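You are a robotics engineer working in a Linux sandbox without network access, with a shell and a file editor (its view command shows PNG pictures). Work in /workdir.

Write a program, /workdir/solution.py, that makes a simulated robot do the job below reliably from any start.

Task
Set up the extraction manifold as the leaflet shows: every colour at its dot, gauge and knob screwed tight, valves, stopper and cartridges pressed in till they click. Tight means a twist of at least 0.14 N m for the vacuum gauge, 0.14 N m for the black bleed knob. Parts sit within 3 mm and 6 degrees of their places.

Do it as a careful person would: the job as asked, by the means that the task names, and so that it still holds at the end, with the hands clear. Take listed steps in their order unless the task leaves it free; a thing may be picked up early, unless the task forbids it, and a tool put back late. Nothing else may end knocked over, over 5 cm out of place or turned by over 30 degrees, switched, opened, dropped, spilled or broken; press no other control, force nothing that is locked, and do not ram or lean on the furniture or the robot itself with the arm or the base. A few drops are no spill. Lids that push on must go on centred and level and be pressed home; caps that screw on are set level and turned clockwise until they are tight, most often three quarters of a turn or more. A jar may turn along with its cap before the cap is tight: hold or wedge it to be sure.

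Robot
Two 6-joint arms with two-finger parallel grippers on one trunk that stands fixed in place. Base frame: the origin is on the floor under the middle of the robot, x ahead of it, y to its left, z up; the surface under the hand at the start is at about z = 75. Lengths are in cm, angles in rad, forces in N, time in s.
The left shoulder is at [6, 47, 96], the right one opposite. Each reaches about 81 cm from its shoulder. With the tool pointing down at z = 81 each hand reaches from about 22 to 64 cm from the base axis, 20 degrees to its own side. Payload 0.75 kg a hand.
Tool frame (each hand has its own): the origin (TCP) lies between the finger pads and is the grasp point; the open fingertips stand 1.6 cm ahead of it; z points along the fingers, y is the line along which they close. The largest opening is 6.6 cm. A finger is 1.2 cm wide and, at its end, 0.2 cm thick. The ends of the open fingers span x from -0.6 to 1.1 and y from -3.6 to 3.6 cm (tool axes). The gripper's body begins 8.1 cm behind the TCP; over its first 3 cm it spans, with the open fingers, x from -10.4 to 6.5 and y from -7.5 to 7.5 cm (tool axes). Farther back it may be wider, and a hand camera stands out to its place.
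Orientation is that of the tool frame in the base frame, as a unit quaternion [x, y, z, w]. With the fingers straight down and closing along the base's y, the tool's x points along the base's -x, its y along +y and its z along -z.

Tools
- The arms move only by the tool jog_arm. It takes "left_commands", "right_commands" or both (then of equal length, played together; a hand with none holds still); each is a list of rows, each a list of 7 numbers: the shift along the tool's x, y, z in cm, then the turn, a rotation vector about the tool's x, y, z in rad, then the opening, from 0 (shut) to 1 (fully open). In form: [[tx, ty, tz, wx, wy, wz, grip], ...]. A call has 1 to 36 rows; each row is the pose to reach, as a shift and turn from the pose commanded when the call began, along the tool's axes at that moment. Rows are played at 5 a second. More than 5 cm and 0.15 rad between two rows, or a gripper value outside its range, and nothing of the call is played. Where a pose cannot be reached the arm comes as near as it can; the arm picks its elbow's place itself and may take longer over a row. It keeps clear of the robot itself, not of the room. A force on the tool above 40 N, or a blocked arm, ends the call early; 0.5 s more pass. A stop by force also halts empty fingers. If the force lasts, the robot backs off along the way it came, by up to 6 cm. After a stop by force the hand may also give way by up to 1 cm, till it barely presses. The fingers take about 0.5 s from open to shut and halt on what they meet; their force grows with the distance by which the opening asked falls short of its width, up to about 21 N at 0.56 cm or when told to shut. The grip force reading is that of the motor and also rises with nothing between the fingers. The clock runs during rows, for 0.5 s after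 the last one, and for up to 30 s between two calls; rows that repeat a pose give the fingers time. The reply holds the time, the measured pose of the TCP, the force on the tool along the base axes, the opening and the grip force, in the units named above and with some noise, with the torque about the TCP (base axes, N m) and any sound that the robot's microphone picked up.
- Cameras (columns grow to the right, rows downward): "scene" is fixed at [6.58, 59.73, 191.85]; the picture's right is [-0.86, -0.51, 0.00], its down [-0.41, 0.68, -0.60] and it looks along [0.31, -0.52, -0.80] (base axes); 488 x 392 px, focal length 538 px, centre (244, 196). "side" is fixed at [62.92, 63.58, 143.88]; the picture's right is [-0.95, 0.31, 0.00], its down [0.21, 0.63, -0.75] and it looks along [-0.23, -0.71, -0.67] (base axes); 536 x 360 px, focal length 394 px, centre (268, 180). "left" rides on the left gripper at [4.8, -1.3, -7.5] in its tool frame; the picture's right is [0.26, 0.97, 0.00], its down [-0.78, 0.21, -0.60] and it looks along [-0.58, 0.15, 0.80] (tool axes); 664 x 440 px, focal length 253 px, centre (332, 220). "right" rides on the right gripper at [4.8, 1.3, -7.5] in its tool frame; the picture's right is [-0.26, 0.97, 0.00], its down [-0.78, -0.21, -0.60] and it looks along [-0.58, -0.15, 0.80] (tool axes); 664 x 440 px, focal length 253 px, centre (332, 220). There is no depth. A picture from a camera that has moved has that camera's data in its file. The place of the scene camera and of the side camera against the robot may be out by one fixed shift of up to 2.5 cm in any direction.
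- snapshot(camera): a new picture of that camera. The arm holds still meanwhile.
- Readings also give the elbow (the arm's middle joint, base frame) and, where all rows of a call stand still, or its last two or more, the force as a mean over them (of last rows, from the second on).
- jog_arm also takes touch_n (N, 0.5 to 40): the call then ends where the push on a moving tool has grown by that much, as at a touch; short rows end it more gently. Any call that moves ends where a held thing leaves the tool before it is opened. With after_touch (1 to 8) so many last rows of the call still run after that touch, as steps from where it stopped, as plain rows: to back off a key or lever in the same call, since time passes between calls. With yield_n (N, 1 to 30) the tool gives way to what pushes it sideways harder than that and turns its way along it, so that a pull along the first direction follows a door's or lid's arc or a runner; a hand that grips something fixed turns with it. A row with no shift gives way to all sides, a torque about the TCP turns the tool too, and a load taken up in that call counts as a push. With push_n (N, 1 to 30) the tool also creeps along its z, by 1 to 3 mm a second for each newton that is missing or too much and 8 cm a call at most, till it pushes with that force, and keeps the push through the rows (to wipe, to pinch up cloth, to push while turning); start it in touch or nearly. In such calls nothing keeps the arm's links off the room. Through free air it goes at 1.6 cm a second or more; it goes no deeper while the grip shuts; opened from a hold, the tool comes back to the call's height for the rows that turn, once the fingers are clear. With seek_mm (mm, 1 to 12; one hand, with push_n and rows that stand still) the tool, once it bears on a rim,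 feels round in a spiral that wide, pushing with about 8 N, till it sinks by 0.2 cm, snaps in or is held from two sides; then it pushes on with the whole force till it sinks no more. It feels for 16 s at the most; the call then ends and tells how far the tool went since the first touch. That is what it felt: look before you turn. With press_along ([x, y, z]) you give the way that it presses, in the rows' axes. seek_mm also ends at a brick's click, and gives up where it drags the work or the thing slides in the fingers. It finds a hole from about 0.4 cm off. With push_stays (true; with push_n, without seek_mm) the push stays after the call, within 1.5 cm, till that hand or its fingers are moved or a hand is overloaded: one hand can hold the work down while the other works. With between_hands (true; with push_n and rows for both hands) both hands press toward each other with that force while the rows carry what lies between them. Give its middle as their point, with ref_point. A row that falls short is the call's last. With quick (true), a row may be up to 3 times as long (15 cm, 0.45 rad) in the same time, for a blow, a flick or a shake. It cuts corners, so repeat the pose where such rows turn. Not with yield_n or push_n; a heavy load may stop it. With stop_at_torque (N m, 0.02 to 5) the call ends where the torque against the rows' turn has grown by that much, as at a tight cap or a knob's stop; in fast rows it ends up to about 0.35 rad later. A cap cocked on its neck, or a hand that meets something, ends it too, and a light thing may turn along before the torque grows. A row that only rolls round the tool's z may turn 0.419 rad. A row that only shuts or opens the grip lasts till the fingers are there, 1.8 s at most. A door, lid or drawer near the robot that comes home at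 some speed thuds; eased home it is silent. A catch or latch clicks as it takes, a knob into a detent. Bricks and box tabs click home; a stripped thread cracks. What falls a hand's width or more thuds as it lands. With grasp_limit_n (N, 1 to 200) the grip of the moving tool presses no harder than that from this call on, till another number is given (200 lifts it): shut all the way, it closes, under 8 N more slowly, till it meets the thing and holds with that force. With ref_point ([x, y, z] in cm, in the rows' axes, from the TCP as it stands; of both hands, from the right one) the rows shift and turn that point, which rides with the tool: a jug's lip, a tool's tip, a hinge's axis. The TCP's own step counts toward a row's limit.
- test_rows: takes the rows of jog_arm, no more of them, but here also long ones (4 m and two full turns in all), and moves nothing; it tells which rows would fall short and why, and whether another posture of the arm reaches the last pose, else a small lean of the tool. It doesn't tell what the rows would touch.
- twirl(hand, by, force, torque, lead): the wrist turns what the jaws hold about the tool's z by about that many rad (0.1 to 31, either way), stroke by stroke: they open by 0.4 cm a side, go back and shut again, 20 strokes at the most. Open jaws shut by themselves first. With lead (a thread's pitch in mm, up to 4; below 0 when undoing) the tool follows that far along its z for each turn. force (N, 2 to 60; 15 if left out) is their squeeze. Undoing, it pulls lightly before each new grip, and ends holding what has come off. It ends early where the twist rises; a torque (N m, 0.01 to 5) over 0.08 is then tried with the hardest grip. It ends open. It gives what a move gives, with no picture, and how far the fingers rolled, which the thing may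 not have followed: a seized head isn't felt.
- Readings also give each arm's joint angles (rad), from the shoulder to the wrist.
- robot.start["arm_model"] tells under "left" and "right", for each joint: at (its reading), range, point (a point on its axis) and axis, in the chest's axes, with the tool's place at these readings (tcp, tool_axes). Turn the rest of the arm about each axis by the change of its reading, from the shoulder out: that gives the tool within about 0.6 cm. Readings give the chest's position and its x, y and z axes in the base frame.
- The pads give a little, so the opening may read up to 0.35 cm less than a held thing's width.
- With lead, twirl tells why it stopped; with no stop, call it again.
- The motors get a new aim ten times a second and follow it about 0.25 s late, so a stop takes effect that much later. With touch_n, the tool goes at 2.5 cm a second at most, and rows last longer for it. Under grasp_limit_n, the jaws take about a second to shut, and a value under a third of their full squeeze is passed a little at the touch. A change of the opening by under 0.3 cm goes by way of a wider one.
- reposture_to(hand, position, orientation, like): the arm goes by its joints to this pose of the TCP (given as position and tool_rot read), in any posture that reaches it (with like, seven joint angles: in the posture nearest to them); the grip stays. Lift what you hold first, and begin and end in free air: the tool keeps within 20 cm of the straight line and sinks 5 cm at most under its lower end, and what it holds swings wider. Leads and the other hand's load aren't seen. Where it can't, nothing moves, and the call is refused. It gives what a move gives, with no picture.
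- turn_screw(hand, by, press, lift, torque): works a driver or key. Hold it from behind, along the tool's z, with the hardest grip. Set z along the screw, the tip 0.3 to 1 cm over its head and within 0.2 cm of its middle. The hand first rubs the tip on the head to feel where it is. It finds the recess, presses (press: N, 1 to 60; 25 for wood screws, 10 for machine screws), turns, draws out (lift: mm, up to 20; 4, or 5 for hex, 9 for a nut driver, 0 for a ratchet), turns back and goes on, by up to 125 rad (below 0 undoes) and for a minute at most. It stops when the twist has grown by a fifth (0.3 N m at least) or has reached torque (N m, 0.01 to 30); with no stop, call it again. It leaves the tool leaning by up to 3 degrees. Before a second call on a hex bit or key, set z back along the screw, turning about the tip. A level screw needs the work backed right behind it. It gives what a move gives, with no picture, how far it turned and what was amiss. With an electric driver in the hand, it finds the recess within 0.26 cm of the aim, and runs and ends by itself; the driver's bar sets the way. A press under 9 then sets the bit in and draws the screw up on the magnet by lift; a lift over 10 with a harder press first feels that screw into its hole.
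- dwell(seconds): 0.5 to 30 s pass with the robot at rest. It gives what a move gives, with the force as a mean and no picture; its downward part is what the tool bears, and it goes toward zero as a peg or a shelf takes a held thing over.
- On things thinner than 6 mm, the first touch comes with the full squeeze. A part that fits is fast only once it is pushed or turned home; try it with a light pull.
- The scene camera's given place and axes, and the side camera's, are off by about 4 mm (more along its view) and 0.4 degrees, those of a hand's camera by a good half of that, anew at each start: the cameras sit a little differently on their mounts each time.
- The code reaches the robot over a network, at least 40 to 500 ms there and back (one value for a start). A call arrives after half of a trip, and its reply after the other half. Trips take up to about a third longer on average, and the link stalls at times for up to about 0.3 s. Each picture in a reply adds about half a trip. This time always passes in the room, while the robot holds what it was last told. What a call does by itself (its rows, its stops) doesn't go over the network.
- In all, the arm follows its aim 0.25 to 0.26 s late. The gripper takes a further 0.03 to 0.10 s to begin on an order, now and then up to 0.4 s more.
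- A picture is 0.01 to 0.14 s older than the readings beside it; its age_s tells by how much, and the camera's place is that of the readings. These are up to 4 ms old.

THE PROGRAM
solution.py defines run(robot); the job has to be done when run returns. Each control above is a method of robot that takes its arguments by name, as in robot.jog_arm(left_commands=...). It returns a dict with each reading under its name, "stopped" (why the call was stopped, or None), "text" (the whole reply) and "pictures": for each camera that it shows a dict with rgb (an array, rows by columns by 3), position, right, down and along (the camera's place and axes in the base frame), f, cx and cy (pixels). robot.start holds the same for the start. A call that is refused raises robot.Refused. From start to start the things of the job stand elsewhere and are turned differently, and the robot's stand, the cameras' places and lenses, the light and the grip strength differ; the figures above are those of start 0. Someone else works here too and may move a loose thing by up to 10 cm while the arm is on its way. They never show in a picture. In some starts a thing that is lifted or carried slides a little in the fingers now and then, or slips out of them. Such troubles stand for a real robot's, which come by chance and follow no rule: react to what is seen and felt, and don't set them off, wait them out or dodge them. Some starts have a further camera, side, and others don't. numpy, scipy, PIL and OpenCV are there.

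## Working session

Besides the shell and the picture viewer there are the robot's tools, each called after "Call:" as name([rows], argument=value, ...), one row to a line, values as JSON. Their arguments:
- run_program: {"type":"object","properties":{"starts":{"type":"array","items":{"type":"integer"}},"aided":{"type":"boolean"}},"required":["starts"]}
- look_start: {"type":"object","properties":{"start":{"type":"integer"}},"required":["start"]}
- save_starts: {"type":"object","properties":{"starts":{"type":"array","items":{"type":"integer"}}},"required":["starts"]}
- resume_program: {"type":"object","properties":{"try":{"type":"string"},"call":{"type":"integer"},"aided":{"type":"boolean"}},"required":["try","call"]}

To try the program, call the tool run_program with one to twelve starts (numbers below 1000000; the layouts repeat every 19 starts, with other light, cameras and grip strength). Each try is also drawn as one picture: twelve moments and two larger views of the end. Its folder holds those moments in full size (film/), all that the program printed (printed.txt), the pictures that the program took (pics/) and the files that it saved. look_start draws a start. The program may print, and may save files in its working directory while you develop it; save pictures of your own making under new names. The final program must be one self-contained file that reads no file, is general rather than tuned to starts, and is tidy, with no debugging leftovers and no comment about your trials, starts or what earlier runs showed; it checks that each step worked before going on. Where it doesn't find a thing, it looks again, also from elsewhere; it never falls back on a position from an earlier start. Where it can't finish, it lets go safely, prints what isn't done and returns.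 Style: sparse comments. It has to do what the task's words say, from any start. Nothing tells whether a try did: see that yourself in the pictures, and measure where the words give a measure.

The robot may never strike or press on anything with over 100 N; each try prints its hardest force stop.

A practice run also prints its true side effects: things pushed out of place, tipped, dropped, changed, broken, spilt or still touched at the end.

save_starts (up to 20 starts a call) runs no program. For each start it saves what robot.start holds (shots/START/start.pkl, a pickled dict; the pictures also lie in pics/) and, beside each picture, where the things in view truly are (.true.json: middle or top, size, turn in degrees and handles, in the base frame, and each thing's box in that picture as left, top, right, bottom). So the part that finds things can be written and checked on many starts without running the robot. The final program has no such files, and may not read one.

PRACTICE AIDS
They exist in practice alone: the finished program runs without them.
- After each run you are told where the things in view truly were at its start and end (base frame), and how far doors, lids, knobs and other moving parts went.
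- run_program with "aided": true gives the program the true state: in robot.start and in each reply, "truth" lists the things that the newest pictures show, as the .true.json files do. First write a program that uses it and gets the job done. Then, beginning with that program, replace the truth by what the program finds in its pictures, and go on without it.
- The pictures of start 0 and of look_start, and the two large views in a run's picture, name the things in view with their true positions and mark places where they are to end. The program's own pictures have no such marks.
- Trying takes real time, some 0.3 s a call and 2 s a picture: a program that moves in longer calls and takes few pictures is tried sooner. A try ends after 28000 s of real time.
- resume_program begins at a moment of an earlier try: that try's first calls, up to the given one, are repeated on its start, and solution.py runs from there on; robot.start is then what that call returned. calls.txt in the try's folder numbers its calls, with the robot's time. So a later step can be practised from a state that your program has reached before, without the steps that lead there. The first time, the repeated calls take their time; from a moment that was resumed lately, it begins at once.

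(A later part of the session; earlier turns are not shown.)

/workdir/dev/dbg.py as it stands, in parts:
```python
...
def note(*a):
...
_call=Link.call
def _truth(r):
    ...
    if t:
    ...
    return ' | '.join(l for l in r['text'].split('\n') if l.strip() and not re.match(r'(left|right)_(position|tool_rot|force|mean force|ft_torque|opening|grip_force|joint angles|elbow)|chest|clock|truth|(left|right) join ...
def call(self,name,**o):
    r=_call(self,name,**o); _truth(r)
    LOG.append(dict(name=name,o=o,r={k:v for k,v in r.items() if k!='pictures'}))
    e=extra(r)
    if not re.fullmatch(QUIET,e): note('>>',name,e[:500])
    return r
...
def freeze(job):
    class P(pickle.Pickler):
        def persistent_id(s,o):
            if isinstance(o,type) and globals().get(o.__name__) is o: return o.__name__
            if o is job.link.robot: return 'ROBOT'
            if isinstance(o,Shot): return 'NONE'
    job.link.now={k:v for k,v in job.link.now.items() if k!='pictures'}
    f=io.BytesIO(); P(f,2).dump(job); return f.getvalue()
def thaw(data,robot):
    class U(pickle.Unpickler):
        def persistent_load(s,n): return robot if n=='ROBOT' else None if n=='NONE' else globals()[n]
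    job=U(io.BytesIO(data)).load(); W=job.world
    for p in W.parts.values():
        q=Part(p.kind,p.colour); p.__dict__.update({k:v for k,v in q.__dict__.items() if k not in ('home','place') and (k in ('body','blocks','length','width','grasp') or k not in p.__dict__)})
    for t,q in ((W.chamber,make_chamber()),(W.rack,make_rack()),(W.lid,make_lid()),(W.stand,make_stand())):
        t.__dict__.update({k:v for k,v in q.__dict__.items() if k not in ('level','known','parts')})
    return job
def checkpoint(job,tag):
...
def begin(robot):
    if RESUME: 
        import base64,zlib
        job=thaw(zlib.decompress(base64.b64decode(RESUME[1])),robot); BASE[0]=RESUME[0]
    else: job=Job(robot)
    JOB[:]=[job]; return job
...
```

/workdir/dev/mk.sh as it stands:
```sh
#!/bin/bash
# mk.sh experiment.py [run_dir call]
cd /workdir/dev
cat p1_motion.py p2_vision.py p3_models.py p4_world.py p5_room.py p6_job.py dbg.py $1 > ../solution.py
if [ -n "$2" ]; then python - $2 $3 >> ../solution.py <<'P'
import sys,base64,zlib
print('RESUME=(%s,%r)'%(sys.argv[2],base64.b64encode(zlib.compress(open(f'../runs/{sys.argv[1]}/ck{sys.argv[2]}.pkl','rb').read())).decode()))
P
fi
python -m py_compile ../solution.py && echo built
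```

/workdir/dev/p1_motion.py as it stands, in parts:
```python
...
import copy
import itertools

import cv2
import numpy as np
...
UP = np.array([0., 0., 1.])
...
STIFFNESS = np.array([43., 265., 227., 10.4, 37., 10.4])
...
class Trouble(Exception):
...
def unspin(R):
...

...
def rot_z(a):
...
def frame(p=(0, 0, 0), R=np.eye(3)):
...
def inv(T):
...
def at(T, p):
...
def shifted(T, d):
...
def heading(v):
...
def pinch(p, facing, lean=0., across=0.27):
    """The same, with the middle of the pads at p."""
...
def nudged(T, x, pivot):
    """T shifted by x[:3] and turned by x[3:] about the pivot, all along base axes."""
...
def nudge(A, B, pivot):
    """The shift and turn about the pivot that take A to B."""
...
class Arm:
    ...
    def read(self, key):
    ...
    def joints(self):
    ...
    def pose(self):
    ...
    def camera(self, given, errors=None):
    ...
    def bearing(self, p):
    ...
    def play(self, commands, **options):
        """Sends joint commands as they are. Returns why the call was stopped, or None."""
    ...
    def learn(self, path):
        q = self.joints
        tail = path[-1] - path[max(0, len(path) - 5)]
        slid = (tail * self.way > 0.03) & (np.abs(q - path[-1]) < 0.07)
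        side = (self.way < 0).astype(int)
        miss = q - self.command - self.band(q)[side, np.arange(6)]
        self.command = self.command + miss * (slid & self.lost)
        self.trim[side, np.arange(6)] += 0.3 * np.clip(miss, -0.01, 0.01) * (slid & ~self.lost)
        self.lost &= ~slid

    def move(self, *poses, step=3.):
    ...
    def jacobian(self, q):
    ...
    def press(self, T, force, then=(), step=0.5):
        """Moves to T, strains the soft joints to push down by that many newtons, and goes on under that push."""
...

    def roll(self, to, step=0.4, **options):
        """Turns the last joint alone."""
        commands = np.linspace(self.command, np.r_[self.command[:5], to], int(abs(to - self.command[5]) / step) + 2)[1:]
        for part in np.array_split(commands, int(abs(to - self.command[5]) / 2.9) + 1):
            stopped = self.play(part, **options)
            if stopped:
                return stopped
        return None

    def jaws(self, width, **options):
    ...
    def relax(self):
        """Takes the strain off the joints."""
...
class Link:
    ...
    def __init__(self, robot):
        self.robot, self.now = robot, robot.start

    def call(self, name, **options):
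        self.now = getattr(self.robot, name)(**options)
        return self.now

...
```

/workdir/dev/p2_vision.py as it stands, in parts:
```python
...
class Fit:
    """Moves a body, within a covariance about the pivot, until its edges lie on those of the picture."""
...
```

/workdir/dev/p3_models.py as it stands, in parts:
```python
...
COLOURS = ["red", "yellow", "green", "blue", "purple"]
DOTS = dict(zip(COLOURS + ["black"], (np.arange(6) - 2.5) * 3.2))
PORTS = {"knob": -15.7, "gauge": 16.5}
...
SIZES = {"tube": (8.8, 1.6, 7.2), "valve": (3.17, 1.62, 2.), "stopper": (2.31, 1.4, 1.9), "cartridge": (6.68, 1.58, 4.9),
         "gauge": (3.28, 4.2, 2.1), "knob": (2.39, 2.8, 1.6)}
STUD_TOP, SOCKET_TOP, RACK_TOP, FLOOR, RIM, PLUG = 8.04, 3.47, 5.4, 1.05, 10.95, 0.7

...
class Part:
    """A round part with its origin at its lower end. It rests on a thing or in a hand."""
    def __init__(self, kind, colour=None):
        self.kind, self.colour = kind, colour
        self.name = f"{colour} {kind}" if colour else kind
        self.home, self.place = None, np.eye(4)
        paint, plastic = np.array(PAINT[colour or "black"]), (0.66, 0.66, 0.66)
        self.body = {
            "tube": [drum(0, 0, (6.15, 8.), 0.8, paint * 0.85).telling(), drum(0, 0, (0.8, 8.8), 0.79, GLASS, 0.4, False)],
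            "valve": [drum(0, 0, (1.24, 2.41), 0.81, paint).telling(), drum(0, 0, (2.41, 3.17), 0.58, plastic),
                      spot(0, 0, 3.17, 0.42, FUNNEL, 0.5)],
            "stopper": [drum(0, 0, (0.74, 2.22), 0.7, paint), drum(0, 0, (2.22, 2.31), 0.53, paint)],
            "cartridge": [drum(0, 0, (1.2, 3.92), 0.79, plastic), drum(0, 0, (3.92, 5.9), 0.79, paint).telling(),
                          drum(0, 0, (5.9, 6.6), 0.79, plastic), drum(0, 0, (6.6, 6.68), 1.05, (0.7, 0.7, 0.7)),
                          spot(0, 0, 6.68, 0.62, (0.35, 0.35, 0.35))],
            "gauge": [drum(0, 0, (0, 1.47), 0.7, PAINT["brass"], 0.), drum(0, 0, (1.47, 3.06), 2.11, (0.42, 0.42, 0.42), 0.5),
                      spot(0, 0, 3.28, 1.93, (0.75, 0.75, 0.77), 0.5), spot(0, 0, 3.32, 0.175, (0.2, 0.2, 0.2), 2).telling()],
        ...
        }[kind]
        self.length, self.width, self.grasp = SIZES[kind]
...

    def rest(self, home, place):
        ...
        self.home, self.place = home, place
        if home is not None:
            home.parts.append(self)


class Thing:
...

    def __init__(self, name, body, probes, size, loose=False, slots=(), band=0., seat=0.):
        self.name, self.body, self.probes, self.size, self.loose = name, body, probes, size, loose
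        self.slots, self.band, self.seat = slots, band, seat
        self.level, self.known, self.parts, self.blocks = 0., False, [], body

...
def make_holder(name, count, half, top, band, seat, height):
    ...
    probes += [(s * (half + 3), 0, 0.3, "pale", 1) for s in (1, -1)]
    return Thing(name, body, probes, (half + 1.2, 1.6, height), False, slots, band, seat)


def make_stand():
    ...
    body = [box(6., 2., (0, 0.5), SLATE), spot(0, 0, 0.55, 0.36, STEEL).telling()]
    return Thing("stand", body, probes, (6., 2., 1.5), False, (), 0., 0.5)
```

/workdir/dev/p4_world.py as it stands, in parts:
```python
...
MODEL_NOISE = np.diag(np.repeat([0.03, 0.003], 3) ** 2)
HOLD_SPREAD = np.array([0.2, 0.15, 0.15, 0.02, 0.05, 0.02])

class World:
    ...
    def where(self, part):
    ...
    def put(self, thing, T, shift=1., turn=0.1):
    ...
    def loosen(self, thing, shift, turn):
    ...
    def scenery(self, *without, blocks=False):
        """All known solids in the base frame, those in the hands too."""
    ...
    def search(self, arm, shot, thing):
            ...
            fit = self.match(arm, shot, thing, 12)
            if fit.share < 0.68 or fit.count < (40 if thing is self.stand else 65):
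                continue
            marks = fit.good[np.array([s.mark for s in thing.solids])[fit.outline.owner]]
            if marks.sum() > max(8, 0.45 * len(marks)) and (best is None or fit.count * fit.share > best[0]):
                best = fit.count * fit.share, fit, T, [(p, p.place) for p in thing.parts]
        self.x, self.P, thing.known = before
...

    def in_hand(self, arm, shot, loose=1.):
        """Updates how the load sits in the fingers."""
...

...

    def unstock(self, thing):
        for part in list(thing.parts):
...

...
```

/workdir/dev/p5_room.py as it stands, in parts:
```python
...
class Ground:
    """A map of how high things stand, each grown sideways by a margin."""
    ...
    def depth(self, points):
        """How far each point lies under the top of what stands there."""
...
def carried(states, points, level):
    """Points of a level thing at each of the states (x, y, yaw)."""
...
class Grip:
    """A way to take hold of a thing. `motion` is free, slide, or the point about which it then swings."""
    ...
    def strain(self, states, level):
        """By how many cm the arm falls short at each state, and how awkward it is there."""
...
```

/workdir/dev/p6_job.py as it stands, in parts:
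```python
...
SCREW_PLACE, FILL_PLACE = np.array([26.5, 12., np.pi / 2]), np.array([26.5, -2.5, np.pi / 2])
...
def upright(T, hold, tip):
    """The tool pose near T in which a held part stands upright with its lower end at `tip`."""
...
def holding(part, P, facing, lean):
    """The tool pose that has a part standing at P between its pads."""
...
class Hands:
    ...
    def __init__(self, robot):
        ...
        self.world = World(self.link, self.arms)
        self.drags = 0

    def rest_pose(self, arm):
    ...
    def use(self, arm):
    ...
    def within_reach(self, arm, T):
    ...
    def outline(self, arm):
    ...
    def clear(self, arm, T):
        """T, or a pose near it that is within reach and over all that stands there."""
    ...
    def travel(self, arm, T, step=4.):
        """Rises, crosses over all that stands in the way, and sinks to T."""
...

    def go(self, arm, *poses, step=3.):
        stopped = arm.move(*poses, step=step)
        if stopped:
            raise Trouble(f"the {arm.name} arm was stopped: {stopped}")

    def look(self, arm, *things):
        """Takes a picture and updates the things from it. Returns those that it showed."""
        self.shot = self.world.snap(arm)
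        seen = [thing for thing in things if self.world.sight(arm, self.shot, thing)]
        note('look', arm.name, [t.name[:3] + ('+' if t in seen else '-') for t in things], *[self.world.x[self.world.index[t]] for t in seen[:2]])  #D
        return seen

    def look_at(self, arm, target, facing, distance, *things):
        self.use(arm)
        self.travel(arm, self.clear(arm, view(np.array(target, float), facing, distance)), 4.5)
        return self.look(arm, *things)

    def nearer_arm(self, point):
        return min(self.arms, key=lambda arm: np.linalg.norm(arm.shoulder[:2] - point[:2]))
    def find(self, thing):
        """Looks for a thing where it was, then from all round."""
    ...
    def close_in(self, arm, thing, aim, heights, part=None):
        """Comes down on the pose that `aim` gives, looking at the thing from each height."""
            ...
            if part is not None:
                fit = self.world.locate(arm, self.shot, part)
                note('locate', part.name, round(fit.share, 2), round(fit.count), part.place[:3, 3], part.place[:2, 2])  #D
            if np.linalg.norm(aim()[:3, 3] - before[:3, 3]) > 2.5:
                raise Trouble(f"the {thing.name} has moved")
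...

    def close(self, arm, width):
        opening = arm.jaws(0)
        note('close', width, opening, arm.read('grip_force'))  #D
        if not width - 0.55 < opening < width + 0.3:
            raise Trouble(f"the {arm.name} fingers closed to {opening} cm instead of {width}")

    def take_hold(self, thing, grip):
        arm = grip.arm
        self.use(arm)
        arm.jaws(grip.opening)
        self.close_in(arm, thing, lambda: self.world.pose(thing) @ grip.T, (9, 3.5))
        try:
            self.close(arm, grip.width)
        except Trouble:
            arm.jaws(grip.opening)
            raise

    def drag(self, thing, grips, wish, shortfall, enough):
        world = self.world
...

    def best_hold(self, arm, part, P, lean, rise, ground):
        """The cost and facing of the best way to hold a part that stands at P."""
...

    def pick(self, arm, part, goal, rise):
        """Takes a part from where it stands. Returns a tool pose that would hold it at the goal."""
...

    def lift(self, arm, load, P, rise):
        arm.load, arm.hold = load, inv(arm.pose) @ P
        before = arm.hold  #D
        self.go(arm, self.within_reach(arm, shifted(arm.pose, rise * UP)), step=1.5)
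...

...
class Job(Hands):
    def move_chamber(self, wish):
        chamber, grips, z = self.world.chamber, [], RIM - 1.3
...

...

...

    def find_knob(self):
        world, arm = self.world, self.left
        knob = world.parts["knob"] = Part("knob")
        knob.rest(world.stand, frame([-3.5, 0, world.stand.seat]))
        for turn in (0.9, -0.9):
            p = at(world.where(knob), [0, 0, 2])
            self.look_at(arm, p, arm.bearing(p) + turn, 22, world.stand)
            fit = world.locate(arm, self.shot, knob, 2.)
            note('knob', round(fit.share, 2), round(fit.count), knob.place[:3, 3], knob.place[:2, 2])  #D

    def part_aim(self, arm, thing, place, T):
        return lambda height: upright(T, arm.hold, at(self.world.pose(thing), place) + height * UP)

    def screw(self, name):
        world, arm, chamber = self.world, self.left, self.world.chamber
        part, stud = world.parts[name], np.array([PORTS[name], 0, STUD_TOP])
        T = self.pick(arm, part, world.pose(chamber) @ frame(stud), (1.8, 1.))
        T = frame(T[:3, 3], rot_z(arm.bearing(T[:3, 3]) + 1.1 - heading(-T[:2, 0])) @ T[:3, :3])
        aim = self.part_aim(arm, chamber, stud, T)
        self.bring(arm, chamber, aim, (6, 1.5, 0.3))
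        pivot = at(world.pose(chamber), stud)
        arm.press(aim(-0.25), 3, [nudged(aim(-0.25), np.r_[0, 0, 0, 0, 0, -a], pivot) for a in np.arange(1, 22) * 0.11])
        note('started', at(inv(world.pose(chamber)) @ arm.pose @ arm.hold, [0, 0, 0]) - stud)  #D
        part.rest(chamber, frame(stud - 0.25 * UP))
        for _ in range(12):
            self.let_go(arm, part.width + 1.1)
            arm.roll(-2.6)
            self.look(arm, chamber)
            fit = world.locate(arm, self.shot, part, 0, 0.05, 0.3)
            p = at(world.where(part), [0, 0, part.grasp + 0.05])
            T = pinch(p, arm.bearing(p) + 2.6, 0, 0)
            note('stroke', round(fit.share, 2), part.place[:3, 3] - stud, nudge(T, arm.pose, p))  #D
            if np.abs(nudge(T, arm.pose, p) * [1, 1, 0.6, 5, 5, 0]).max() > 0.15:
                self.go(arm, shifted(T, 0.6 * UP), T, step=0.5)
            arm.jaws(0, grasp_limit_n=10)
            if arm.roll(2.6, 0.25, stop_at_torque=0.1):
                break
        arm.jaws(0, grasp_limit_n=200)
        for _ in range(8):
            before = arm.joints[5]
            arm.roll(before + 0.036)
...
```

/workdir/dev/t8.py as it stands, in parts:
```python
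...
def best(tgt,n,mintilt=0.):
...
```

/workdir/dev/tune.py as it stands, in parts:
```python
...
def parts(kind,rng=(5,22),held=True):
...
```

Call:
resume_program(try="019_start0", call=486)

```text
start 0: the program ran to its end; ended at 934 s after 161 calls; force stops 0; side effects: none; picture: runs/022_start0/film.png
truly, at the start (base frame, cm): glass vacuum chamber middle [37.6, -6.0, 80.5], turned 60.0 degrees; white tube rack middle [64.5, -13.2, 79.3], turned 87.0 degrees; manifold lid middle [65.0, 11.6, 76.7], turned -91.0 degrees; red banded collection tube middle [60.8, 28.5, 79.8], turned -90.0 degrees; yellow banded collection tube middle [49.4, 28.5, 79.8], turned -90.0 degrees; green banded collection tube middle [64.6, 28.5, 79.8], turned -90.0 degrees; blue banded collection tube middle [53.2, 28.5, 79.8], turned -90.0 degrees; purple banded collection tube middle [57.0, 28.5, 79.8], turned -90.0 degrees; red flow valve middle [51.8, -33.0, 77.4], turned -90.0 degrees; red banded sorbent cartridge middle [65.1, -40.5, 78.8], turned -90.0 degrees; yellow flow valve middle [63.2, -33.0, 77.4], turned -90.0 degrees; yellow banded sorbent cartridge middle [57.5, -40.5, 78.8], turned -90.0 degrees; green flow valve middle [48.0, -33.0, 77.4], turned -90.0 degrees; green banded sorbent cartridge middle [53.7, -40.5, 78.8], turned -90.0 degrees; blue flow valve middle [67.0, -33.0, 77.4], turned -90.0 degrees; blue banded sorbent cartridge middle [61.3, -40.5, 78.8], turned -90.0 degrees
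truly, at the end (base frame, cm): glass vacuum chamber middle [25.7, -1.2, 80.5], turned 91.0 degrees; white tube rack middle [25.7, -1.8, 80.3], turned 91.0 degrees; manifold lid middle [25.7, -1.7, 87.0], turned 91.0 degrees; red flow valve middle [51.8, -33.0, 77.4], turned -90.0 degrees; red banded sorbent cartridge middle [65.1, -40.5, 78.8], turned -90.0 degrees; yellow flow valve middle [63.2, -33.0, 77.4], turned -90.0 degrees; yellow banded sorbent cartridge middle [57.5, -40.5, 78.8], turned -90.0 degrees; green flow valve middle [48.0, -33.0, 77.4], turned -90.0 degrees; green banded sorbent cartridge middle [53.7, -40.5, 78.8], turned -90.0 degrees; blue flow valve middle [67.0, -33.0, 77.4], turned -90.0 degrees; blue banded sorbent cartridge middle [61.3, -40.5, 78.8], turned -90.0 degrees; purple flow valve middle [25.6, 3.1, 89.6], turned -35.0 degrees; purple banded sorbent cartridge middle [49.9, -40.5, 78.8], turned -90.0 degrees; black port stopper middle [25.6, 6.3, 89.3], turned -34.0 degrees; vacuum gauge middle [25.4, 14.9, 83.8], turned -148.0 degrees; black bleed knob middle [26.1, -17.3, 83.5], turned -53.0 degrees
```

```bash
cd /workdir/dev; python t12.py 022_start0
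```

```text
joint 0 (cmd step, joint step, lag)
   r 26 -9 lag0 7 | 0 -3 4 | 8 5 1 | -7 0 8 | -2 -4 6  band [-2.  5.]
   r 26 4 lag0 0 | 0 0 0 | 0 2 2 | -4 -2 4 | 6 3 1  band [-1.  5.]
   r 60 -38 lag0 5 | 8 3 -0 | -6 -2 4 | -1 0 5 | -1 0 6  band [-1.  5.]
   r 50 -33 lag0 3 | -5 0 7 | -6 -6 7 | 0 0 7 | 0 -1 6  band [-1.  5.]
   l 26 -6 lag0 -11 | 2 3 -10 | 0 2 -8 | -5 -2 -4 | -1 -2 -5  band [-8. -6.]
   l 26 25 lag0 -11 | 9 6 -14 | 2 1 -15 | -11 -5 -9 | 3 2 -11  band [-9. -6.]
   l 60 26 lag0 -5 | -3 -2 -4 | -3 -1 -2 | 0 -2 -4 | 5 0 -9  band [-8. -6.]
   l 46 18 lag0 -3 | -4 -4 -3 | -1 -1 -3 | -2 0 -1 | 0 -2 -3  band [-7. -5.]
joint 1 (cmd step, joint step, lag)
   r 26 -9 lag0 43 | 39 -5 -1 | 10 10 -1 | 0 7 6 | 0 0 6  band [ 6. 43.]
   r 26 4 lag0 9 | -56 -9 56 | 0 -5 51 | 48 3 6 | 3 7 10  band [ 4. 50.]
   r 60 -38 lag0 43 | 58 19 4 | 14 9 -0 | 10 10 -1 | 6 7 0  band [ 4. 48.]
   r 50 -33 lag0 4 | 27 28 6 | 16 13 3 | 15 13 1 | 11 11 1  band [ 3. 41.]
   l 26 -6 lag0 -10 | -68 -18 40 | 68 27 -2 | -52 -4 46 | -7 -10 43  band [-19.  37.]
   l 26 25 lag0 -10 | 28 31 -7 | 0 0 -7 | 27 23 -11 | 11 12 -10  band [-19.  20.]
   l 60 26 lag0 37 | 66 19 -10 | 16 17 -9 | 10 9 -10 | 8 11 -7  band [-16.  38.]
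   l 46 18 lag0 -12 | 22 28 -6 | 16 18 -5 | 11 3 -12 | 9 14 -7  band [-14.  35.]
joint 2 (cmd step, joint step, lag)
   r 26 -9 lag0 -6 | 81 93 6 | 37 28 -3 | 26 17 -12 | 19 25 -6  band [-7.  4.]
   r 26 4 lag0 3 | 118 99 -16 | 42 47 -11 | 29 35 -5 | 20 14 -10  band [-11.   7.]
   r 60 -38 lag0 0 | 63 53 -10 | 22 31 -2 | 21 21 -1 | 14 16 1  band [-11.   4.]
   r 50 -33 lag0 3 | 55 39 -14 | 22 31 -5 | 12 14 -2 | 9 11 -1  band [-9.  4.]
   l 26 -6 lag0 30 | 101 80 9 | 23 26 11 | 22 16 5 | 19 21 8  band [10. 34.]
   l 26 25 lag0 20 | 83 68 5 | 33 35 7 | 18 20 8 | 15 14 7  band [ 7. 31.]
   l 60 26 lag0 15 | 66 74 23 | 13 14 24 | 16 14 22 | 10 5 17  band [11. 31.]
   l 46 18 lag0 38 | 65 39 11 | 19 19 11 | 17 26 20 | 0 0 20  band [14. 34.]
joint 3 (cmd step, joint step, lag)
   r 26 -9 lag0 -5 | -14 -10 -0 | 11 5 -6 | 0 0 -6 | 0 0 -6  band [-7.  4.]
   r 26 4 lag0 -6 | -12 -7 -1 | 10 7 -4 | -11 -9 -2 | 11 0 -13  band [-7.  4.]
   r 60 -38 lag0 1 | 11 7 -4 | -11 -5 2 | 10 0 -8 | 2 5 -5  band [-7.  4.]
   r 50 -33 lag0 -6 | 0 0 -6 | 0 0 -6 | 0 0 -6 | 0 0 -6  band [-7.  4.]
   l 26 -6 lag0 4 | 9 9 3 | -9 -7 5 | 0 -2 3 | 9 5 -1  band [-3.  6.]
   l 26 25 lag0 -1 | -11 -5 5 | 0 0 5 | 9 1 -3 | 0 2 -1  band [-3.  6.]
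   l 60 26 lag0 -4 | 10 13 -1 | -9 -6 2 | 9 6 -1 | -9 0 8  band [-3.  6.]
   l 46 18 lag0 1 | 10 7 -2 | -8 -7 -1 | 9 5 -5 | 0 0 -5  band [-3.  6.]
joint 4 (cmd step, joint step, lag)
   r 26 -9 lag0 3 | -83 -91 -6 | -39 -33 1 | -29 -18 12 | -22 -28 6  band [1. 4.]
   r 26 4 lag0 6 | -100 -93 13 | -43 -47 9 | -30 -38 1 | -22 -14 9  band [ 1. 10.]
   r 60 -38 lag0 6 | -76 -71 11 | -36 -42 5 | -25 -25 5 | -20 -20 5  band [1. 9.]
   r 50 -33 lag0 1 | -82 -70 13 | -37 -44 6 | -23 -26 3 | -19 -24 -2  band [-1.  9.]
   l 26 -6 lag0 -6 | -91 -75 9 | -38 -44 3 | -27 -19 11 | -21 -28 4  band [-9.  3.]
   l 26 25 lag0 3 | -86 -85 4 | -45 -46 4 | -31 -29 6 | -25 -26 4  band [-9.  5.]
   l 60 26 lag0 1 | -78 -82 -3 | -32 -35 -7 | -25 -18 -0 | -19 -14 5  band [-9.  2.]
   l 46 18 lag0 -18 | -79 -61 0 | -35 -30 5 | -26 -36 -5 | -17 -7 4  band [-12.  -1.]
right rms xy [0.2  0.14 0.11 0.14 0.11] z [0.15 0.17 0.14 0.22 0.22]
 joint rms [1.58 2.81 6.01 3.41 5.13 3.89]
left rms xy [0.25 0.19 0.16 0.17 0.14] z [0.46 0.52 0.48 0.39 0.44]
 joint rms [2.09 7.36 5.78 3.28 4.87 4.76]
```

```bash
cd /workdir/dev; cp p6_job.py /tmp/p6_old.py; python - <<'E'
s=open('p1_motion.py').read()
s=s.replace("slid = (tail * self.way > 0.03) & (np.abs(q - path[-1]) < 0.07)","slid = (tail * self.way > np.where(self.lost, 0.03, 0.008)) & (np.abs(q - path[-1]) < 0.07)")
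a=s.index("    def roll(self")
s=s[:a]+'''    def lean_on(self, force):
        """Pushes down harder by that many newtons."""
        step = force * self.jacobian(self.joints)[2] / 100 / STIFFNESS
        return self.play([self.command - t * step for t in (0.5, 1, 1)])

'''+s[a:]
s=s.replace('''        self.robot, self.now = robot, robot.start

    def call(self, name, **options):
        self.now = getattr(self.robot, name)(**options)
''','''        self.robot, self.now, self.clicks = robot, robot.start, 0

    def call(self, name, **options):
        self.now = getattr(self.robot, name)(**options)
        self.clicks += bool(re.search(r"heard:.*(snap|click)", self.now["text"]))
''').replace("import itertools\n","import itertools\nimport re\n")
open('p1_motion.py','w').write(s)

s=open('p3_models.py').read()
s=s.replace("self.home, self.place = None, np.eye(4)","self.home, self.place, self.slot = None, np.eye(4), None")
s=s.replace("""        if home is not None:
            home.parts.append(self)
""","""        if home is not None:
            home.parts.append(self)
            self.slot = self.slot or (home, place[:3, 3].copy())
""")
s=s.replace("slots=(), band=0., seat=0.):","slots=(), band=0., seat=0., mouth=0.):").replace("self.slots, self.band, self.seat = slots, band, seat","self.slots, self.band, self.seat, self.mouth = slots, band, seat, mouth")
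s=s.replace("False, slots, band, seat)","False, slots, band, seat, top)").replace("False, (), 0., 0.5)","False, (), 0., 0.5, 1.5)")
s=s.replace("STUD_TOP, SOCKET_TOP, RACK_TOP, FLOOR, RIM, PLUG = 8.04, 3.47, 5.4, 1.05, 10.95, 0.7","STUD_TOP, FLOOR, RIM, RACK_TOP, TUBE_SEAT, PLUG, SOCKET_TOP, TIP = 8.04, 1.05, 10.95, 5.4, 0.38, 0.7, 3.47, 0.72")
open('p3_models.py','w').write(s)

s=open('p4_world.py').read()
s=s.replace('''            if fit.share < 0.68 or fit.count < (40 if thing is self.stand else 65):
                continue
            marks = fit.good[np.array([s.mark for s in thing.solids])[fit.outline.owner]]
            if marks.sum() > max(8, 0.45 * len(marks)) and (best is None or fit.count * fit.share > best[0]):
''','''            if fit.share < 0.5 or fit.count < 40:
                continue
            marks = fit.good[np.array([s.mark for s in thing.solids])[fit.outline.owner]]
            whole = fit.share > 0.68 and (fit.count > 65 or thing is self.stand) and marks.sum() > max(8, 0.45 * len(marks))
            if (whole or marks.sum() > max(26, 0.8 * len(marks))) and (best is None or fit.count * fit.share > best[0]):
''')
a=s.index("    def in_hand("); b=s.index("    def unstock(")
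s=s[:a]+'''    def in_hand(self, arm, shot):
        """Updates how the load sits in the fingers, allowing for more slip where it does not fit."""
        T, C, others = arm.pose, arm.camera(shot.T), self.scenery(arm.load)
        axes = np.kron(np.eye(2), T[:3, :3])
        fits = [Fit(shot, C, arm.load.body, T @ arm.hold, axes @ np.diag(np.square(spread)) @ axes.T, at(T, [0.27, 0, 0.9]),
                    others, 45) for spread in HOLD_SPREADS]
        fit = fits[int(fits[1].count * fits[1].share > 1.25 * fits[0].count * fits[0].share)]
        note('in hand', fits.index(fit), round(fit.share, 2), round(fit.count), axes.T @ fit.x if fit.count else None)  #D
        found = fit.share > 0.45 and fit.count > 7
        if found:
            arm.hold = inv(T) @ fit.T
        return found

    def locate(self, arm, shot, part, span=0., side=0.3, height=0.06):
        """Updates where a part stands, trying places up to `span` away. False where it is not seen."""
        T, C, others = self.where(part), arm.camera(shot.T), self.scenery(part)
        steps = np.linspace(-span, span, 2 * int(span) + 1)
        spread = np.diag(np.square([side, side, height, 0.1 * side, 0.1 * side, 0.001]))
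        starts = [shifted(T, [x, y, 0]) for x in steps for y in steps]
        fit = max((Fit(shot, C, part.body, S, spread, at(S, [0, 0, part.grasp]), others) for S in starts),
                  key=lambda fit: fit.count * fit.share)
        found = fit.share > 0.5 and fit.count > 7
        if found:
            part.place = inv(self.pose(part.home)) @ fit.T
        note('locate', part.name, round(fit.share, 2), round(fit.count), part.place[:3, 3], part.place[:2, 2])  #D
        return found

'''+s[b:]
s=s.replace("HOLD_SPREAD = np.array([0.2, 0.15, 0.15, 0.02, 0.05, 0.02])","HOLD_SPREADS = [0.14, 0.1, 0.1, 0.012, 0.03, 0.015], [0.45, 0.15, 0.45, 0.03, 0.15, 0.03]")
open('p4_world.py','w').write(s)

s=open('p6_job.py').read()
a=s.index("    def go(self"); b=s.index("    def look(self")
s=s[:a]+'''    def go(self, arm, *poses, step=3.):
        self.check(arm, arm.move(*poses, step=step))

    def check(self, arm, stopped):
        load = arm.load
        if load is not None and (arm.read("opening") < 0.3 or "left the tool" in str(stopped)):
            arm.load = None
            if isinstance(load, Part):
                load.rest(None, arm.pose @ arm.hold)
            else:
                load.level = 0.
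                self.world.put(load, arm.pose @ arm.hold, 2., 0.2)
            checkpoint(self, 'dropped ' + load.name)  #D
            raise Trouble(f"the {load.name} slipped out of the fingers")
        if stopped:
            raise Trouble(f"the {arm.name} arm was stopped: {stopped}")

'''+s[b:]
s=s.replace('''                fit = self.world.locate(arm, self.shot, part)
                note('locate', part.name, round(fit.share, 2), round(fit.count), part.place[:3, 3], part.place[:2, 2])  #D
''','''                self.world.locate(arm, self.shot, part)
''')
a=s.index("    def close(self")
s=s[:a]+'''    def close(self, arm, width):
        before, opening = arm.read("opening"), arm.jaws(0, grasp_limit_n=200)
        note('close', width, opening, arm.read('grip_force'))  #D
        if not width - 0.55 < opening < width + 0.3:
            arm.jaws(before)
            raise Trouble(f"the {arm.name} fingers closed to {opening} cm instead of {width}")

    def take_hold(self, thing, grip):
        arm = grip.arm
        self.use(arm)
        arm.jaws(grip.opening)
        self.close_in(arm, thing, lambda: self.world.pose(thing) @ grip.T, (9, 3.5))
        self.close(arm, grip.width)

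'''+s[s.index("    def drag(self"):s.index("    def pick(self")]+'''    def pick(self, arm, part, goal, headroom):
        """Takes a part from its holder. Returns a tool pose that would hold it at the goal."""
        world = self.world
        if part.home is None:
            self.recover(part)
        self.use(arm)
        rise = part.home.mouth - part.home.seat + 0.9
        ground, options = [Ground(world, margin, part) for margin in (0.2, 0.7)], []
        for lean in np.arange(0, 0.75, 0.07):
            (a, here), (b, there) = (self.best_hold(arm, part, P, lean, r, ground) for P, r in ((world.where(part), rise), (goal, headroom)))
            options.append((a + b + 8 * lean, lean, here, there))
        cost, lean, here, there = min(options)
        note('pick', part.name, round(cost, 1), lean, round(here, 2), round(there, 2))  #D
        if cost > 1e3:
            raise Trouble(f"the {part.name} is out of reach")
        arm.jaws(part.width + 1.3)
        self.close_in(arm, part.home, lambda: holding(part, world.where(part), here, lean), (10, 3.2), part)
        P = world.where(part)
        part.rest(None, P)
        self.close(arm, part.width)
        self.lift(arm, part, P, rise)
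        return holding(part, goal, there, lean)

    def lift(self, arm, load, P, rise):
        arm.load, arm.hold = load, inv(arm.pose) @ P
        self.rise(arm, rise)
        self.look(arm)
        self.world.in_hand(arm, self.shot)

    def part_aim(self, arm, thing, mouth, T):
        return lambda height: upright(T, arm.hold, at(self.world.pose(thing), mouth) + height * UP)

    def thing_aim(self, arm, level):
        return lambda height: self.world.pose(self.world.chamber) @ frame((level + height) * UP) @ inv(arm.hold)

    def offset(self, arm, aim):
        """How far the lower end of the load is from the mouth that it is aimed at."""
        return (arm.pose @ arm.hold)[:3, 3] - (aim(0) @ arm.hold)[:3, 3]

    def bring(self, arm, thing, aim, heights):
        """Carries the load over its place and lowers it, looking from each height but the last."""
        if np.linalg.norm(self.offset(arm, aim)[:2]) > 1.5:
            self.travel(arm, self.within_reach(arm, aim(heights[0])))
        else:
            self.go(arm, self.within_reach(arm, aim(heights[0])), step=1.)
        for k, height in enumerate(heights[1:]):
            before = aim(0)
            self.look(arm, thing)
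            self.world.in_hand(arm, self.shot)
            if np.linalg.norm(nudge(before, aim(0), before[:3, 3]) * [1, 1, 1, 8, 8, 8]) > 0.8:
                self.travel(arm, self.within_reach(arm, aim(heights[k])), 1.5)
                self.look(arm, thing)
                self.world.in_hand(arm, self.shot)
            self.go(arm, self.within_reach(arm, aim(height)), step=0.7)
        note('miss', self.offset(arm, aim), unspin((arm.pose @ inv(aim(0)))[:3, :3]))  #D

    def enter(self, arm, thing, aim, first, depth):
        """Starts the load into its opening, feeling round for it where it stands on the edge."""
        for height in (first, 2.5, 2.5):
            self.bring(arm, thing, aim, (height, 1.4, 0.4))
            self.go(arm, aim(-depth), step=0.4)
            note('entered', self.offset(arm, aim))  #D
            if self.offset(arm, aim)[2] > 0.5 - depth:
                self.check(arm, arm.lean_on(3))
                note('leaned', self.offset(arm, aim))  #D
            if self.offset(arm, aim)[2] < 0.5 - depth:
                return
        raise Trouble(f"the {arm.load.name} does not go in")

    def let_go(self, arm, width):
        arm.relax()
        arm.jaws(width, grasp_limit_n=200)
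        arm.load = None

    def rise(self, arm, height):
        self.go(arm, self.within_reach(arm, shifted(arm.pose, height * UP)), step=1.5)

    def inspect(self, arm, part):
        """How far over its seat a part stands that was just let go. It counts as lost where it is not seen."""
        world, thing, seat = self.world, part.home, part.place
        p = at(world.where(part), [0, 0, part.grasp])
        for turn in (None, 0.5, -0.5):
            if turn is None:
                self.look(arm, thing)
            else:
                self.look_at(arm, p, arm.bearing(p) + turn, 18, thing)
            if world.locate(arm, self.shot, part, 0, 0.08, 0.3):
                height, part.place = part.place[2, 3] - seat[2, 3], seat
                return height
        part.rest(None, world.where(part))
        raise Trouble(f"the {part.name} is not in its place")

    def put_back(self, arm, T):
        """Stands the held part in its place in the holder."""
        part = arm.load
        holder, seat = part.slot
        aim = self.part_aim(arm, holder, np.r_[seat[:2], holder.mouth], T)
        self.enter(arm, holder, aim, 4, min(holder.mouth - holder.seat, 1.5))
        self.go(arm, aim(holder.seat - holder.mouth + 0.1), step=0.7)
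        self.let_go(arm, part.width + 1.1)
        part.rest(holder, frame(seat))
        self.rise(arm, 4)

    def recover(self, part):
        raise Trouble(f"the {part.name} is lost")

    def clear_hands(self):
        """After a trouble: puts down what is still held and lifts the hands clear."""
        for arm in self.arms:
            try:
                if arm.load is not None:
                    self.go(arm, self.clear(arm, arm.pose), step=1.)
                    if isinstance(arm.load, Part):
                        self.put_back(arm, self.taken_at)
                    else:
                        self.travel(arm, self.taken_at)
                        arm.load.level = self.taken_level
                        self.world.put(arm.load, arm.pose @ arm.hold, 0.5, 0.05)
            except self.troubles as trouble:
                print(trouble)
            try:
                if isinstance(arm.load, Part):
                    arm.load.rest(None, arm.pose @ arm.hold)
                if arm.grip == 0:
                    self.let_go(arm, arm.read("opening") + 1.1)
                if self.clear(arm, arm.pose)[2, 3] > arm.pose[2, 3] + 0.1:
                    self.go(arm, self.clear(arm, arm.pose), step=1.)
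            except self.troubles as trouble:
                print(trouble)


class Job(Hands):
'''+s[s.index("    def move_chamber("):s.index("    def find_knob(")]+'''    def find_knob(self):
        world, arm = self.world, self.left
        knob = world.parts["knob"] = Part("knob")
        knob.rest(world.stand, frame([-3.5, 0, world.stand.seat]))
        sightings = 0
        for turn in (0.9, -0.9, 0.3, -0.3):
            p = at(world.where(knob), [0, 0, 2])
            self.look_at(arm, p, arm.bearing(p) + turn, 22, world.stand)
            sightings += world.locate(arm, self.shot, knob, 2.)
            if sightings == 2:
                break
        if not sightings:
            knob.rest(None, world.where(knob))

    def start_thread(self, arm, part, stud):
        world, chamber = self.world, self.world.chamber
        T = self.pick(arm, part, world.pose(chamber) @ frame(stud), 1.)
        T = frame(T[:3, 3], rot_z(arm.bearing(T[:3, 3]) + 1.1 - heading(-T[:2, 0])) @ T[:3, :3])
        aim = self.part_aim(arm, chamber, stud, T)
        for first in (6, 2.5, 2.5):
            self.bring(arm, chamber, aim, (first, 1.5, 0.3))
            if np.linalg.norm(self.offset(arm, aim)[:2]) < 0.22:
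                break
        pivot = at(world.pose(chamber), stud)
        turning = [nudged(aim(-0.25), np.r_[0, 0, 0, 0, 0, -a], pivot) for a in np.arange(1, 22) * 0.11]
        self.check(arm, arm.press(aim(-0.25), 3, turning))
        note('started', self.offset(arm, aim))  #D
        part.rest(chamber, frame(stud - 0.25 * UP))
        self.let_go(arm, part.width + 1.1)

    def regrip(self, arm, part, stud):
        """Rolls the open hand back and centres it on the part."""
        world = self.world
        arm.roll(-2.6)
        world.loosen(world.chamber, 0.25, 0.02)
        self.look(arm, world.chamber)
        if not world.locate(arm, self.shot, part, 0, 0.2, 0.3):
            self.rise(arm, 4)
            self.inspect(arm, part)
        p = at(world.where(part), [0, 0, part.grasp + 0.05])
        part.place = frame([*stud[:2], part.place[2, 3]])
        T = pinch(p, arm.bearing(p) + 2.6, 0, 0)
        note('stroke', part.place[2, 3] - stud[2], nudge(T, arm.pose, p))  #D
        if np.linalg.norm(arm.pose[:2, 3] - T[:2, 3]) > 1.5:
            self.travel(arm, shifted(T, 3 * UP))
        if np.abs(nudge(T, arm.pose, p) * [1, 1, 0.6, 5, 5, 0]).max() > 0.15:
            self.go(arm, shifted(T, 0.6 * UP), T, step=0.5)

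    def screw(self, name):
        world, arm, chamber = self.world, self.left, self.world.chamber
        part, stud = world.parts[name], np.array([PORTS[name], 0, STUD_TOP])
        if part.home is not chamber:
            self.move_chamber(SCREW_PLACE)
            self.start_thread(arm, part, stud)
        else:
            p = at(world.where(part), [0, 0, part.grasp + 4])
            self.travel(arm, pinch(p, arm.bearing(p) + 2.6, 0, 0))
        for _ in range(12):
            self.regrip(arm, part, stud)
            arm.jaws(0, grasp_limit_n=10)
            if arm.roll(2.6, 0.25, stop_at_torque=0.1) and self.tighten(arm):
                break
            self.let_go(arm, part.width + 1.1)
        else:
            raise Trouble(f"the {name} does not get tight")
        self.let_go(arm, part.width + 1.1)
        self.rise(arm, 5)
        note('screwed', self.inspect(arm, part) + part.place[2, 3] - stud[2])  #D

    def tighten(self, arm):
        """Turns on with the hardest grip. True once the wrist is wound up by a twist of some 0.25 N m."""
        arm.jaws(0, grasp_limit_n=200)
        for _ in range(8):
            before = arm.joints[5]
            arm.roll(before + 0.036)
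            note('tighten', arm.joints[5] - before, arm.command[5] - arm.joints[5], arm.read('ft_torque'))  #D
            if arm.command[5] - arm.joints[5] > 0.029:
                return True
        return False

    def fetch(self, thing, drags, lifts):
        """Drags the rack or the lid until a hand can lift it and set it on the chamber, and lifts it."""
        world = self.world
        self.find(world.chamber)
        if not thing.level:
            self.move_chamber(FILL_PLACE)
        self.find(thing)
        goal = world.x[world.index[world.chamber]]
        lifts = [g for g in lifts if g.strain(goal, world.bench + RIM + 1)[0] == 0]
        if not lifts:
            raise Trouble("the chamber is out of reach")

        def shortfalls(states):
            ground = Ground(world, 1., thing)
            return np.array([g.strain(states, world.bench + 7)[0] +
                             np.sqrt((ground.depth(carried(states, g.points, world.bench + thing.level - 0.1)) > 0).sum(-1)) for g in lifts])

        if not thing.level:
            self.drag(thing, drags, goal + [17, 0, 0], lambda states: shortfalls(states).min(0), 0.8)
        state = world.x[world.index[thing]]
        awkward = [g.strain(state, world.bench)[1] + 2 * g.strain(goal, world.bench + RIM)[1] for g in lifts]
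        grip = lifts[np.argmin(10 * shortfalls(state) + awkward)]
        note('lift', thing.name, grip.arm.name, grip.facing, shortfalls(state), np.array(awkward))  #D
        p = at(world.pose(world.chamber), [0, 0, 6])
        self.look_at(grip.arm, p, grip.arm.bearing(p), 28, world.chamber)
        self.take_hold(thing, grip)
        thing.known, self.taken_level = False, thing.level
        self.lift(grip.arm, thing, world.pose(thing), 2.5)
        checkpoint(self, thing.name + ' held')  #D
        return grip.arm

    def check_seat(self, arm, thing):
        """Makes sure that the rack or the lid lies level, centred and at its full depth."""
        world = self.world
        p = at(world.pose(world.chamber), [0, 0, 8])
        for turn in (0.4, -0.4, 0.9):
            self.look_at(arm, p, arm.bearing(p) + turn, 24, world.chamber)
            T = world.pose(world.chamber) @ frame(thing.level * UP)
            fit = Fit(self.shot, arm.camera(self.shot.T), thing.body, T, np.diag(np.square([0.4] * 3 + [0.04] * 3)), T[:3, 3],
                      world.scenery(thing))
            off = at(inv(T) @ fit.T, [[8, 0, 0], [-8, 0, 0]]) - [[8, 0, 0], [-8, 0, 0]]
            note('seat', thing.name, round(fit.share, 2), round(fit.count), *off, fit.x if fit.count else None)  #D
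            if fit.share > 0.55 and fit.count > 30 and np.abs(off).max() < 0.4:
                self.look(arm, thing)
                return
        self.find(thing)
        raise Trouble(f"the {thing.name} is not seated")

    def set_rack(self):
        world, rack, chamber = self.world, self.world.rack, self.world.chamber
        drags = [Grip(arm, [end * 10.1, 0, 7.3], side * np.pi / 2, lean, 0.4, 2.4)
                 for arm, end, side, lean in itertools.product(self.arms, (1, -1), (1, -1), (0, 0.3, 0.55))]
        lifts = [Grip(arm, [0, 0, RACK_TOP + 0.2], facing, 0, 3.9, 5.4) for arm in self.arms for facing in (0, np.pi)]
        arm = self.fetch(rack, drags, lifts)
        aim = self.thing_aim(arm, RIM)
        self.enter(arm, chamber, aim, 2.5, 1.2)
        self.go(arm, aim(FLOOR - RIM + 0.7), step=1.)
        note('down', self.offset(arm, aim), arm.read('opening'))  #D
        if self.offset(arm, aim)[2] > FLOOR - RIM + 2:
            raise Trouble("the rack sticks in the chamber")
        self.let_go(arm, 4.25)
        note('open', arm.read('opening'))  #D
        rack.level = FLOOR
        world.put(rack, world.pose(chamber), 0.2, 0.02)
        self.rise(arm, 8)
        self.check_seat(arm, rack)

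    def set_tube(self, colour):
        world, arm, rack = self.world, self.left, self.world.rack
        part, seat = world.parts[f"{colour} tube"], frame([DOTS[colour], 0, TUBE_SEAT])
        T = self.pick(arm, part, world.pose(rack) @ seat, RIM - FLOOR + 0.5)
        aim = self.part_aim(arm, rack, [DOTS[colour], 0, RACK_TOP], T)
        self.enter(arm, rack, aim, 5.5, 1.5)
        self.go(arm, aim(TUBE_SEAT + 0.1 - RACK_TOP), step=0.8)
        note('down', self.offset(arm, aim))  #D
        self.let_go(arm, part.width + 0.9)
        part.rest(rack, seat)
        self.rise(arm, 5)
        if self.inspect(arm, part) > 0.5:
            raise Trouble(f"the {part.name} stands too high")

    def set_lid(self):
        world, lid, chamber = self.world, self.world.lid, self.world.chamber
        drags = [Grip(arm, [end * 8, 0, SOCKET_TOP + 0.15], facing, lean, 1.22, 2.2) for arm, end, facing, lean in
                 itertools.product(self.arms, (1, -1), np.arange(12) * np.pi / 6, (0, 0.3, 0.55, 0.78))]
        lifts = [Grip(arm, [0, 0, 2.55], facing, 0, 2.9, 4.6) for arm in self.arms for facing in (0, np.pi)]
        arm = self.fetch(lid, drags, lifts)
        aim = self.thing_aim(arm, RIM)
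        self.enter(arm, chamber, aim, 2.5, PLUG + 0.15)
        self.check(arm, arm.lean_on(6))
        note('down', self.offset(arm, aim), arm.read('opening'))  #D
        self.let_go(arm, 4.6)
        lid.level = RIM - PLUG
        world.put(lid, world.pose(chamber), 0.2, 0.02)
        self.rise(arm, 5)
        self.check_seat(arm, lid)

    def click_in(self, arm):
        """Presses harder and harder, short of what would make the part slide in the fingers."""
        clicks = self.link.clicks
        for force in (7, 3, 3, 3):
            self.check(arm, arm.lean_on(force))
            if self.link.clicks > clicks:
                return True
        return False

    def plug(self, name, colour, level):
        world, arm, lid = self.world, self.right, self.world.lid
        part, mouth = world.parts[name], np.array([DOTS[colour], 0, level])
        T = self.pick(arm, part, world.pose(lid) @ frame(mouth), 3)
        aim = self.part_aim(arm, lid, mouth, T)
        for first in (4, 2.5, 2.5, 2.5, 2.5):
            self.bring(arm, lid, aim, (first, 1.3, 0.3))
            if np.linalg.norm(self.offset(arm, aim)[:2]) > 0.2:
                continue
            clicks = self.link.clicks
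            self.go(arm, aim(-0.5), step=0.3)
            note('entered', self.offset(arm, aim))  #D
            if self.link.clicks > clicks or self.click_in(arm):
                break
            arm.relax()
            self.look(arm, lid)
            world.in_hand(arm, self.shot)
            note('no click', self.offset(arm, aim))  #D
        else:
            raise Trouble(f"the {name} does not click in")
        note('clicked', self.offset(arm, aim))  #D
        self.let_go(arm, part.width + 1.1)
        part.rest(lid, frame(mouth - TIP * UP))
        self.rise(arm, 4)
        self.inspect(arm, part)

    def far_first(self, arm, thing, colours):
        return sorted(colours, key=lambda c: -np.linalg.norm(at(self.world.pose(thing), [DOTS[c], 0, 0]) - arm.shoulder))

    def steps(self):
        yield "finding the things", self.survey
        yield "finding the knob", self.find_knob
        for name in PORTS:
            yield f"screwing on the {name}", self.screw, name
        yield "setting the rack in", self.set_rack
        for colour in self.far_first(self.left, self.world.chamber, COLOURS):
            yield f"setting the {colour} tube in", self.set_tube, colour
        yield "setting the lid on", self.set_lid
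        for colour in self.far_first(self.right, self.world.chamber, DOTS):
            name = "stopper" if colour == "black" else f"{colour} valve"
            yield f"pressing the {name} in", self.plug, name, colour, SOCKET_TOP
        for colour in self.far_first(self.right, self.world.chamber, COLOURS):
            name = f"{colour} cartridge"
            yield f"pressing the {name} in", self.plug, name, colour, SOCKET_TOP - TIP + SIZES["valve"][0]

    def attempt(self, title, step, *arguments):
        for _ in range(4):
            try:
                step(*arguments)
                return True
            except self.troubles as trouble:
                print(f"{title}: {trouble}")
                note('TROUBLE', title, trouble)  #D
                self.clear_hands()
        return False
'''
s=s.replace("        self.drags = 0\n","        self.troubles = Trouble, robot.Refused\n        self.drags, self.shot, self.taken_at, self.taken_level = 0, None, None, 0.\n")
s=s.replace("        arm.load, arm.hold = load, inv(arm.pose) @ P\n","        arm.load, arm.hold, self.taken_at = load, inv(arm.pose) @ P, arm.pose\n")
open('p6_job.py','w').write(s)

s=open('dbg.py').read()
s=s.replace("            if isinstance(o,Shot): return 'NONE'\n","            if isinstance(o,Shot) or o is getattr(job,'troubles',0): return 'NONE'\n")
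s=s.replace("    for t,q in ((W.chamber","""    job.troubles=(Trouble,getattr(robot,'Refused',Trouble)); job.link.clicks=getattr(job.link,'clicks',0); job.done=getattr(job,'done',[])
    for t,m in ((W.tubes,3.3),(W.valves,1.55),(W.cartridges,3.1)): t.mouth=m
    for t,q in ((W.chamber""")
s=s.replace("    else: job=Job(robot)","    else: job=Job(robot); job.done=[]")
s=s.replace("def call(self,name,**o):\n    r=_call(self,name,**o); _truth(r)","def call(self,name,**o):\n    r=_call(self,name,**o); _truth(r)")
s+='''def whole(J,skip=0,stop=99):
    for k,(title,*step) in enumerate(J.steps()):
        if k<skip or k>=stop or title in J.done: continue
        note('##',k,title)
        ok=J.attempt(title,*step); J.done.append(title); checkpoint(J,title)
        if not ok:
            print('NOT DONE',title)
            if k<2 or 'rack' in title or 'lid' in title: break
    for a in J.arms: J.travel(a,J.rest_pose(a))
'''
open('dbg.py','w').write(s)
E
cat > e7.py <<'E'
@guarded
def run(J):
    W=J.world; W.lid.level=RIM-PLUG; J.right.load=None
    for n,z in (('stopper',SOCKET_TOP-TIP),('purple valve',SOCKET_TOP-TIP)): W.parts[n].place[2,3]=z
    for p in W.parts.values():
        if p.slot is None: p.slot=(p.home,p.place[:3,3].copy())
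    whole(J,13)
E
./mk.sh e7.py 019_start0 486
```

```text
built
```

Call:
resume_program(try="019_start0", call=486)

```text
start 0: the program ran to its end; ended at 957 s after 188 calls; force stops 0; side effects: none; picture: runs/023_start0/film.png
truly, at the start (base frame, cm): glass vacuum chamber middle [37.6, -6.0, 80.5], turned 60.0 degrees; white tube rack middle [64.5, -13.2, 79.3], turned 87.0 degrees; manifold lid middle [65.0, 11.6, 76.7], turned -91.0 degrees; red banded collection tube middle [60.8, 28.5, 79.8], turned -90.0 degrees; yellow banded collection tube middle [49.4, 28.5, 79.8], turned -90.0 degrees; green banded collection tube middle [64.6, 28.5, 79.8], turned -90.0 degrees; blue banded collection tube middle [53.2, 28.5, 79.8], turned -90.0 degrees; purple banded collection tube middle [57.0, 28.5, 79.8], turned -90.0 degrees; red flow valve middle [51.8, -33.0, 77.4], turned -90.0 degrees; red banded sorbent cartridge middle [65.1, -40.5, 78.8], turned -90.0 degrees; yellow flow valve middle [63.2, -33.0, 77.4], turned -90.0 degrees; yellow banded sorbent cartridge middle [57.5, -40.5, 78.8], turned -90.0 degrees; green flow valve middle [48.0, -33.0, 77.4], turned -90.0 degrees; green banded sorbent cartridge middle [53.7, -40.5, 78.8], turned -90.0 degrees; blue flow valve middle [67.0, -33.0, 77.4], turned -90.0 degrees; blue banded sorbent cartridge middle [61.3, -40.5, 78.8], turned -90.0 degrees
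truly, at the end (base frame, cm): glass vacuum chamber middle [25.7, -1.2, 80.5], turned 91.0 degrees; white tube rack middle [25.7, -1.8, 80.3], turned 91.0 degrees; manifold lid middle [25.8, -1.7, 87.0], turned 91.0 degrees; red flow valve middle [25.9, -9.7, 89.6], turned -43.0 degrees; red banded sorbent cartridge middle [25.9, -9.7, 93.8], turned -35.0 degrees; yellow flow valve middle [25.9, -6.5, 89.6], turned -39.0 degrees; yellow banded sorbent cartridge middle [25.9, -6.5, 93.8], turned -43.0 degrees; green flow valve middle [25.8, -3.3, 89.6], turned -42.0 degrees; green banded sorbent cartridge middle [25.8, -3.3, 93.8], turned -32.0 degrees; blue flow valve middle [25.8, -0.1, 89.6], turned -36.0 degrees; blue banded sorbent cartridge middle [25.7, -0.1, 93.8], turned -34.0 degrees; purple flow valve middle [25.7, 3.1, 89.6], turned -34.0 degrees; purple banded sorbent cartridge middle [25.7, 3.1, 93.8], turned -34.0 degrees; black port stopper middle [25.6, 6.3, 89.3], turned -34.0 degrees; vacuum gauge middle [25.4, 14.9, 83.8], turned -148.0 degrees; black bleed knob middle [26.1, -17.3, 83.5], turned -53.0 degrees
```

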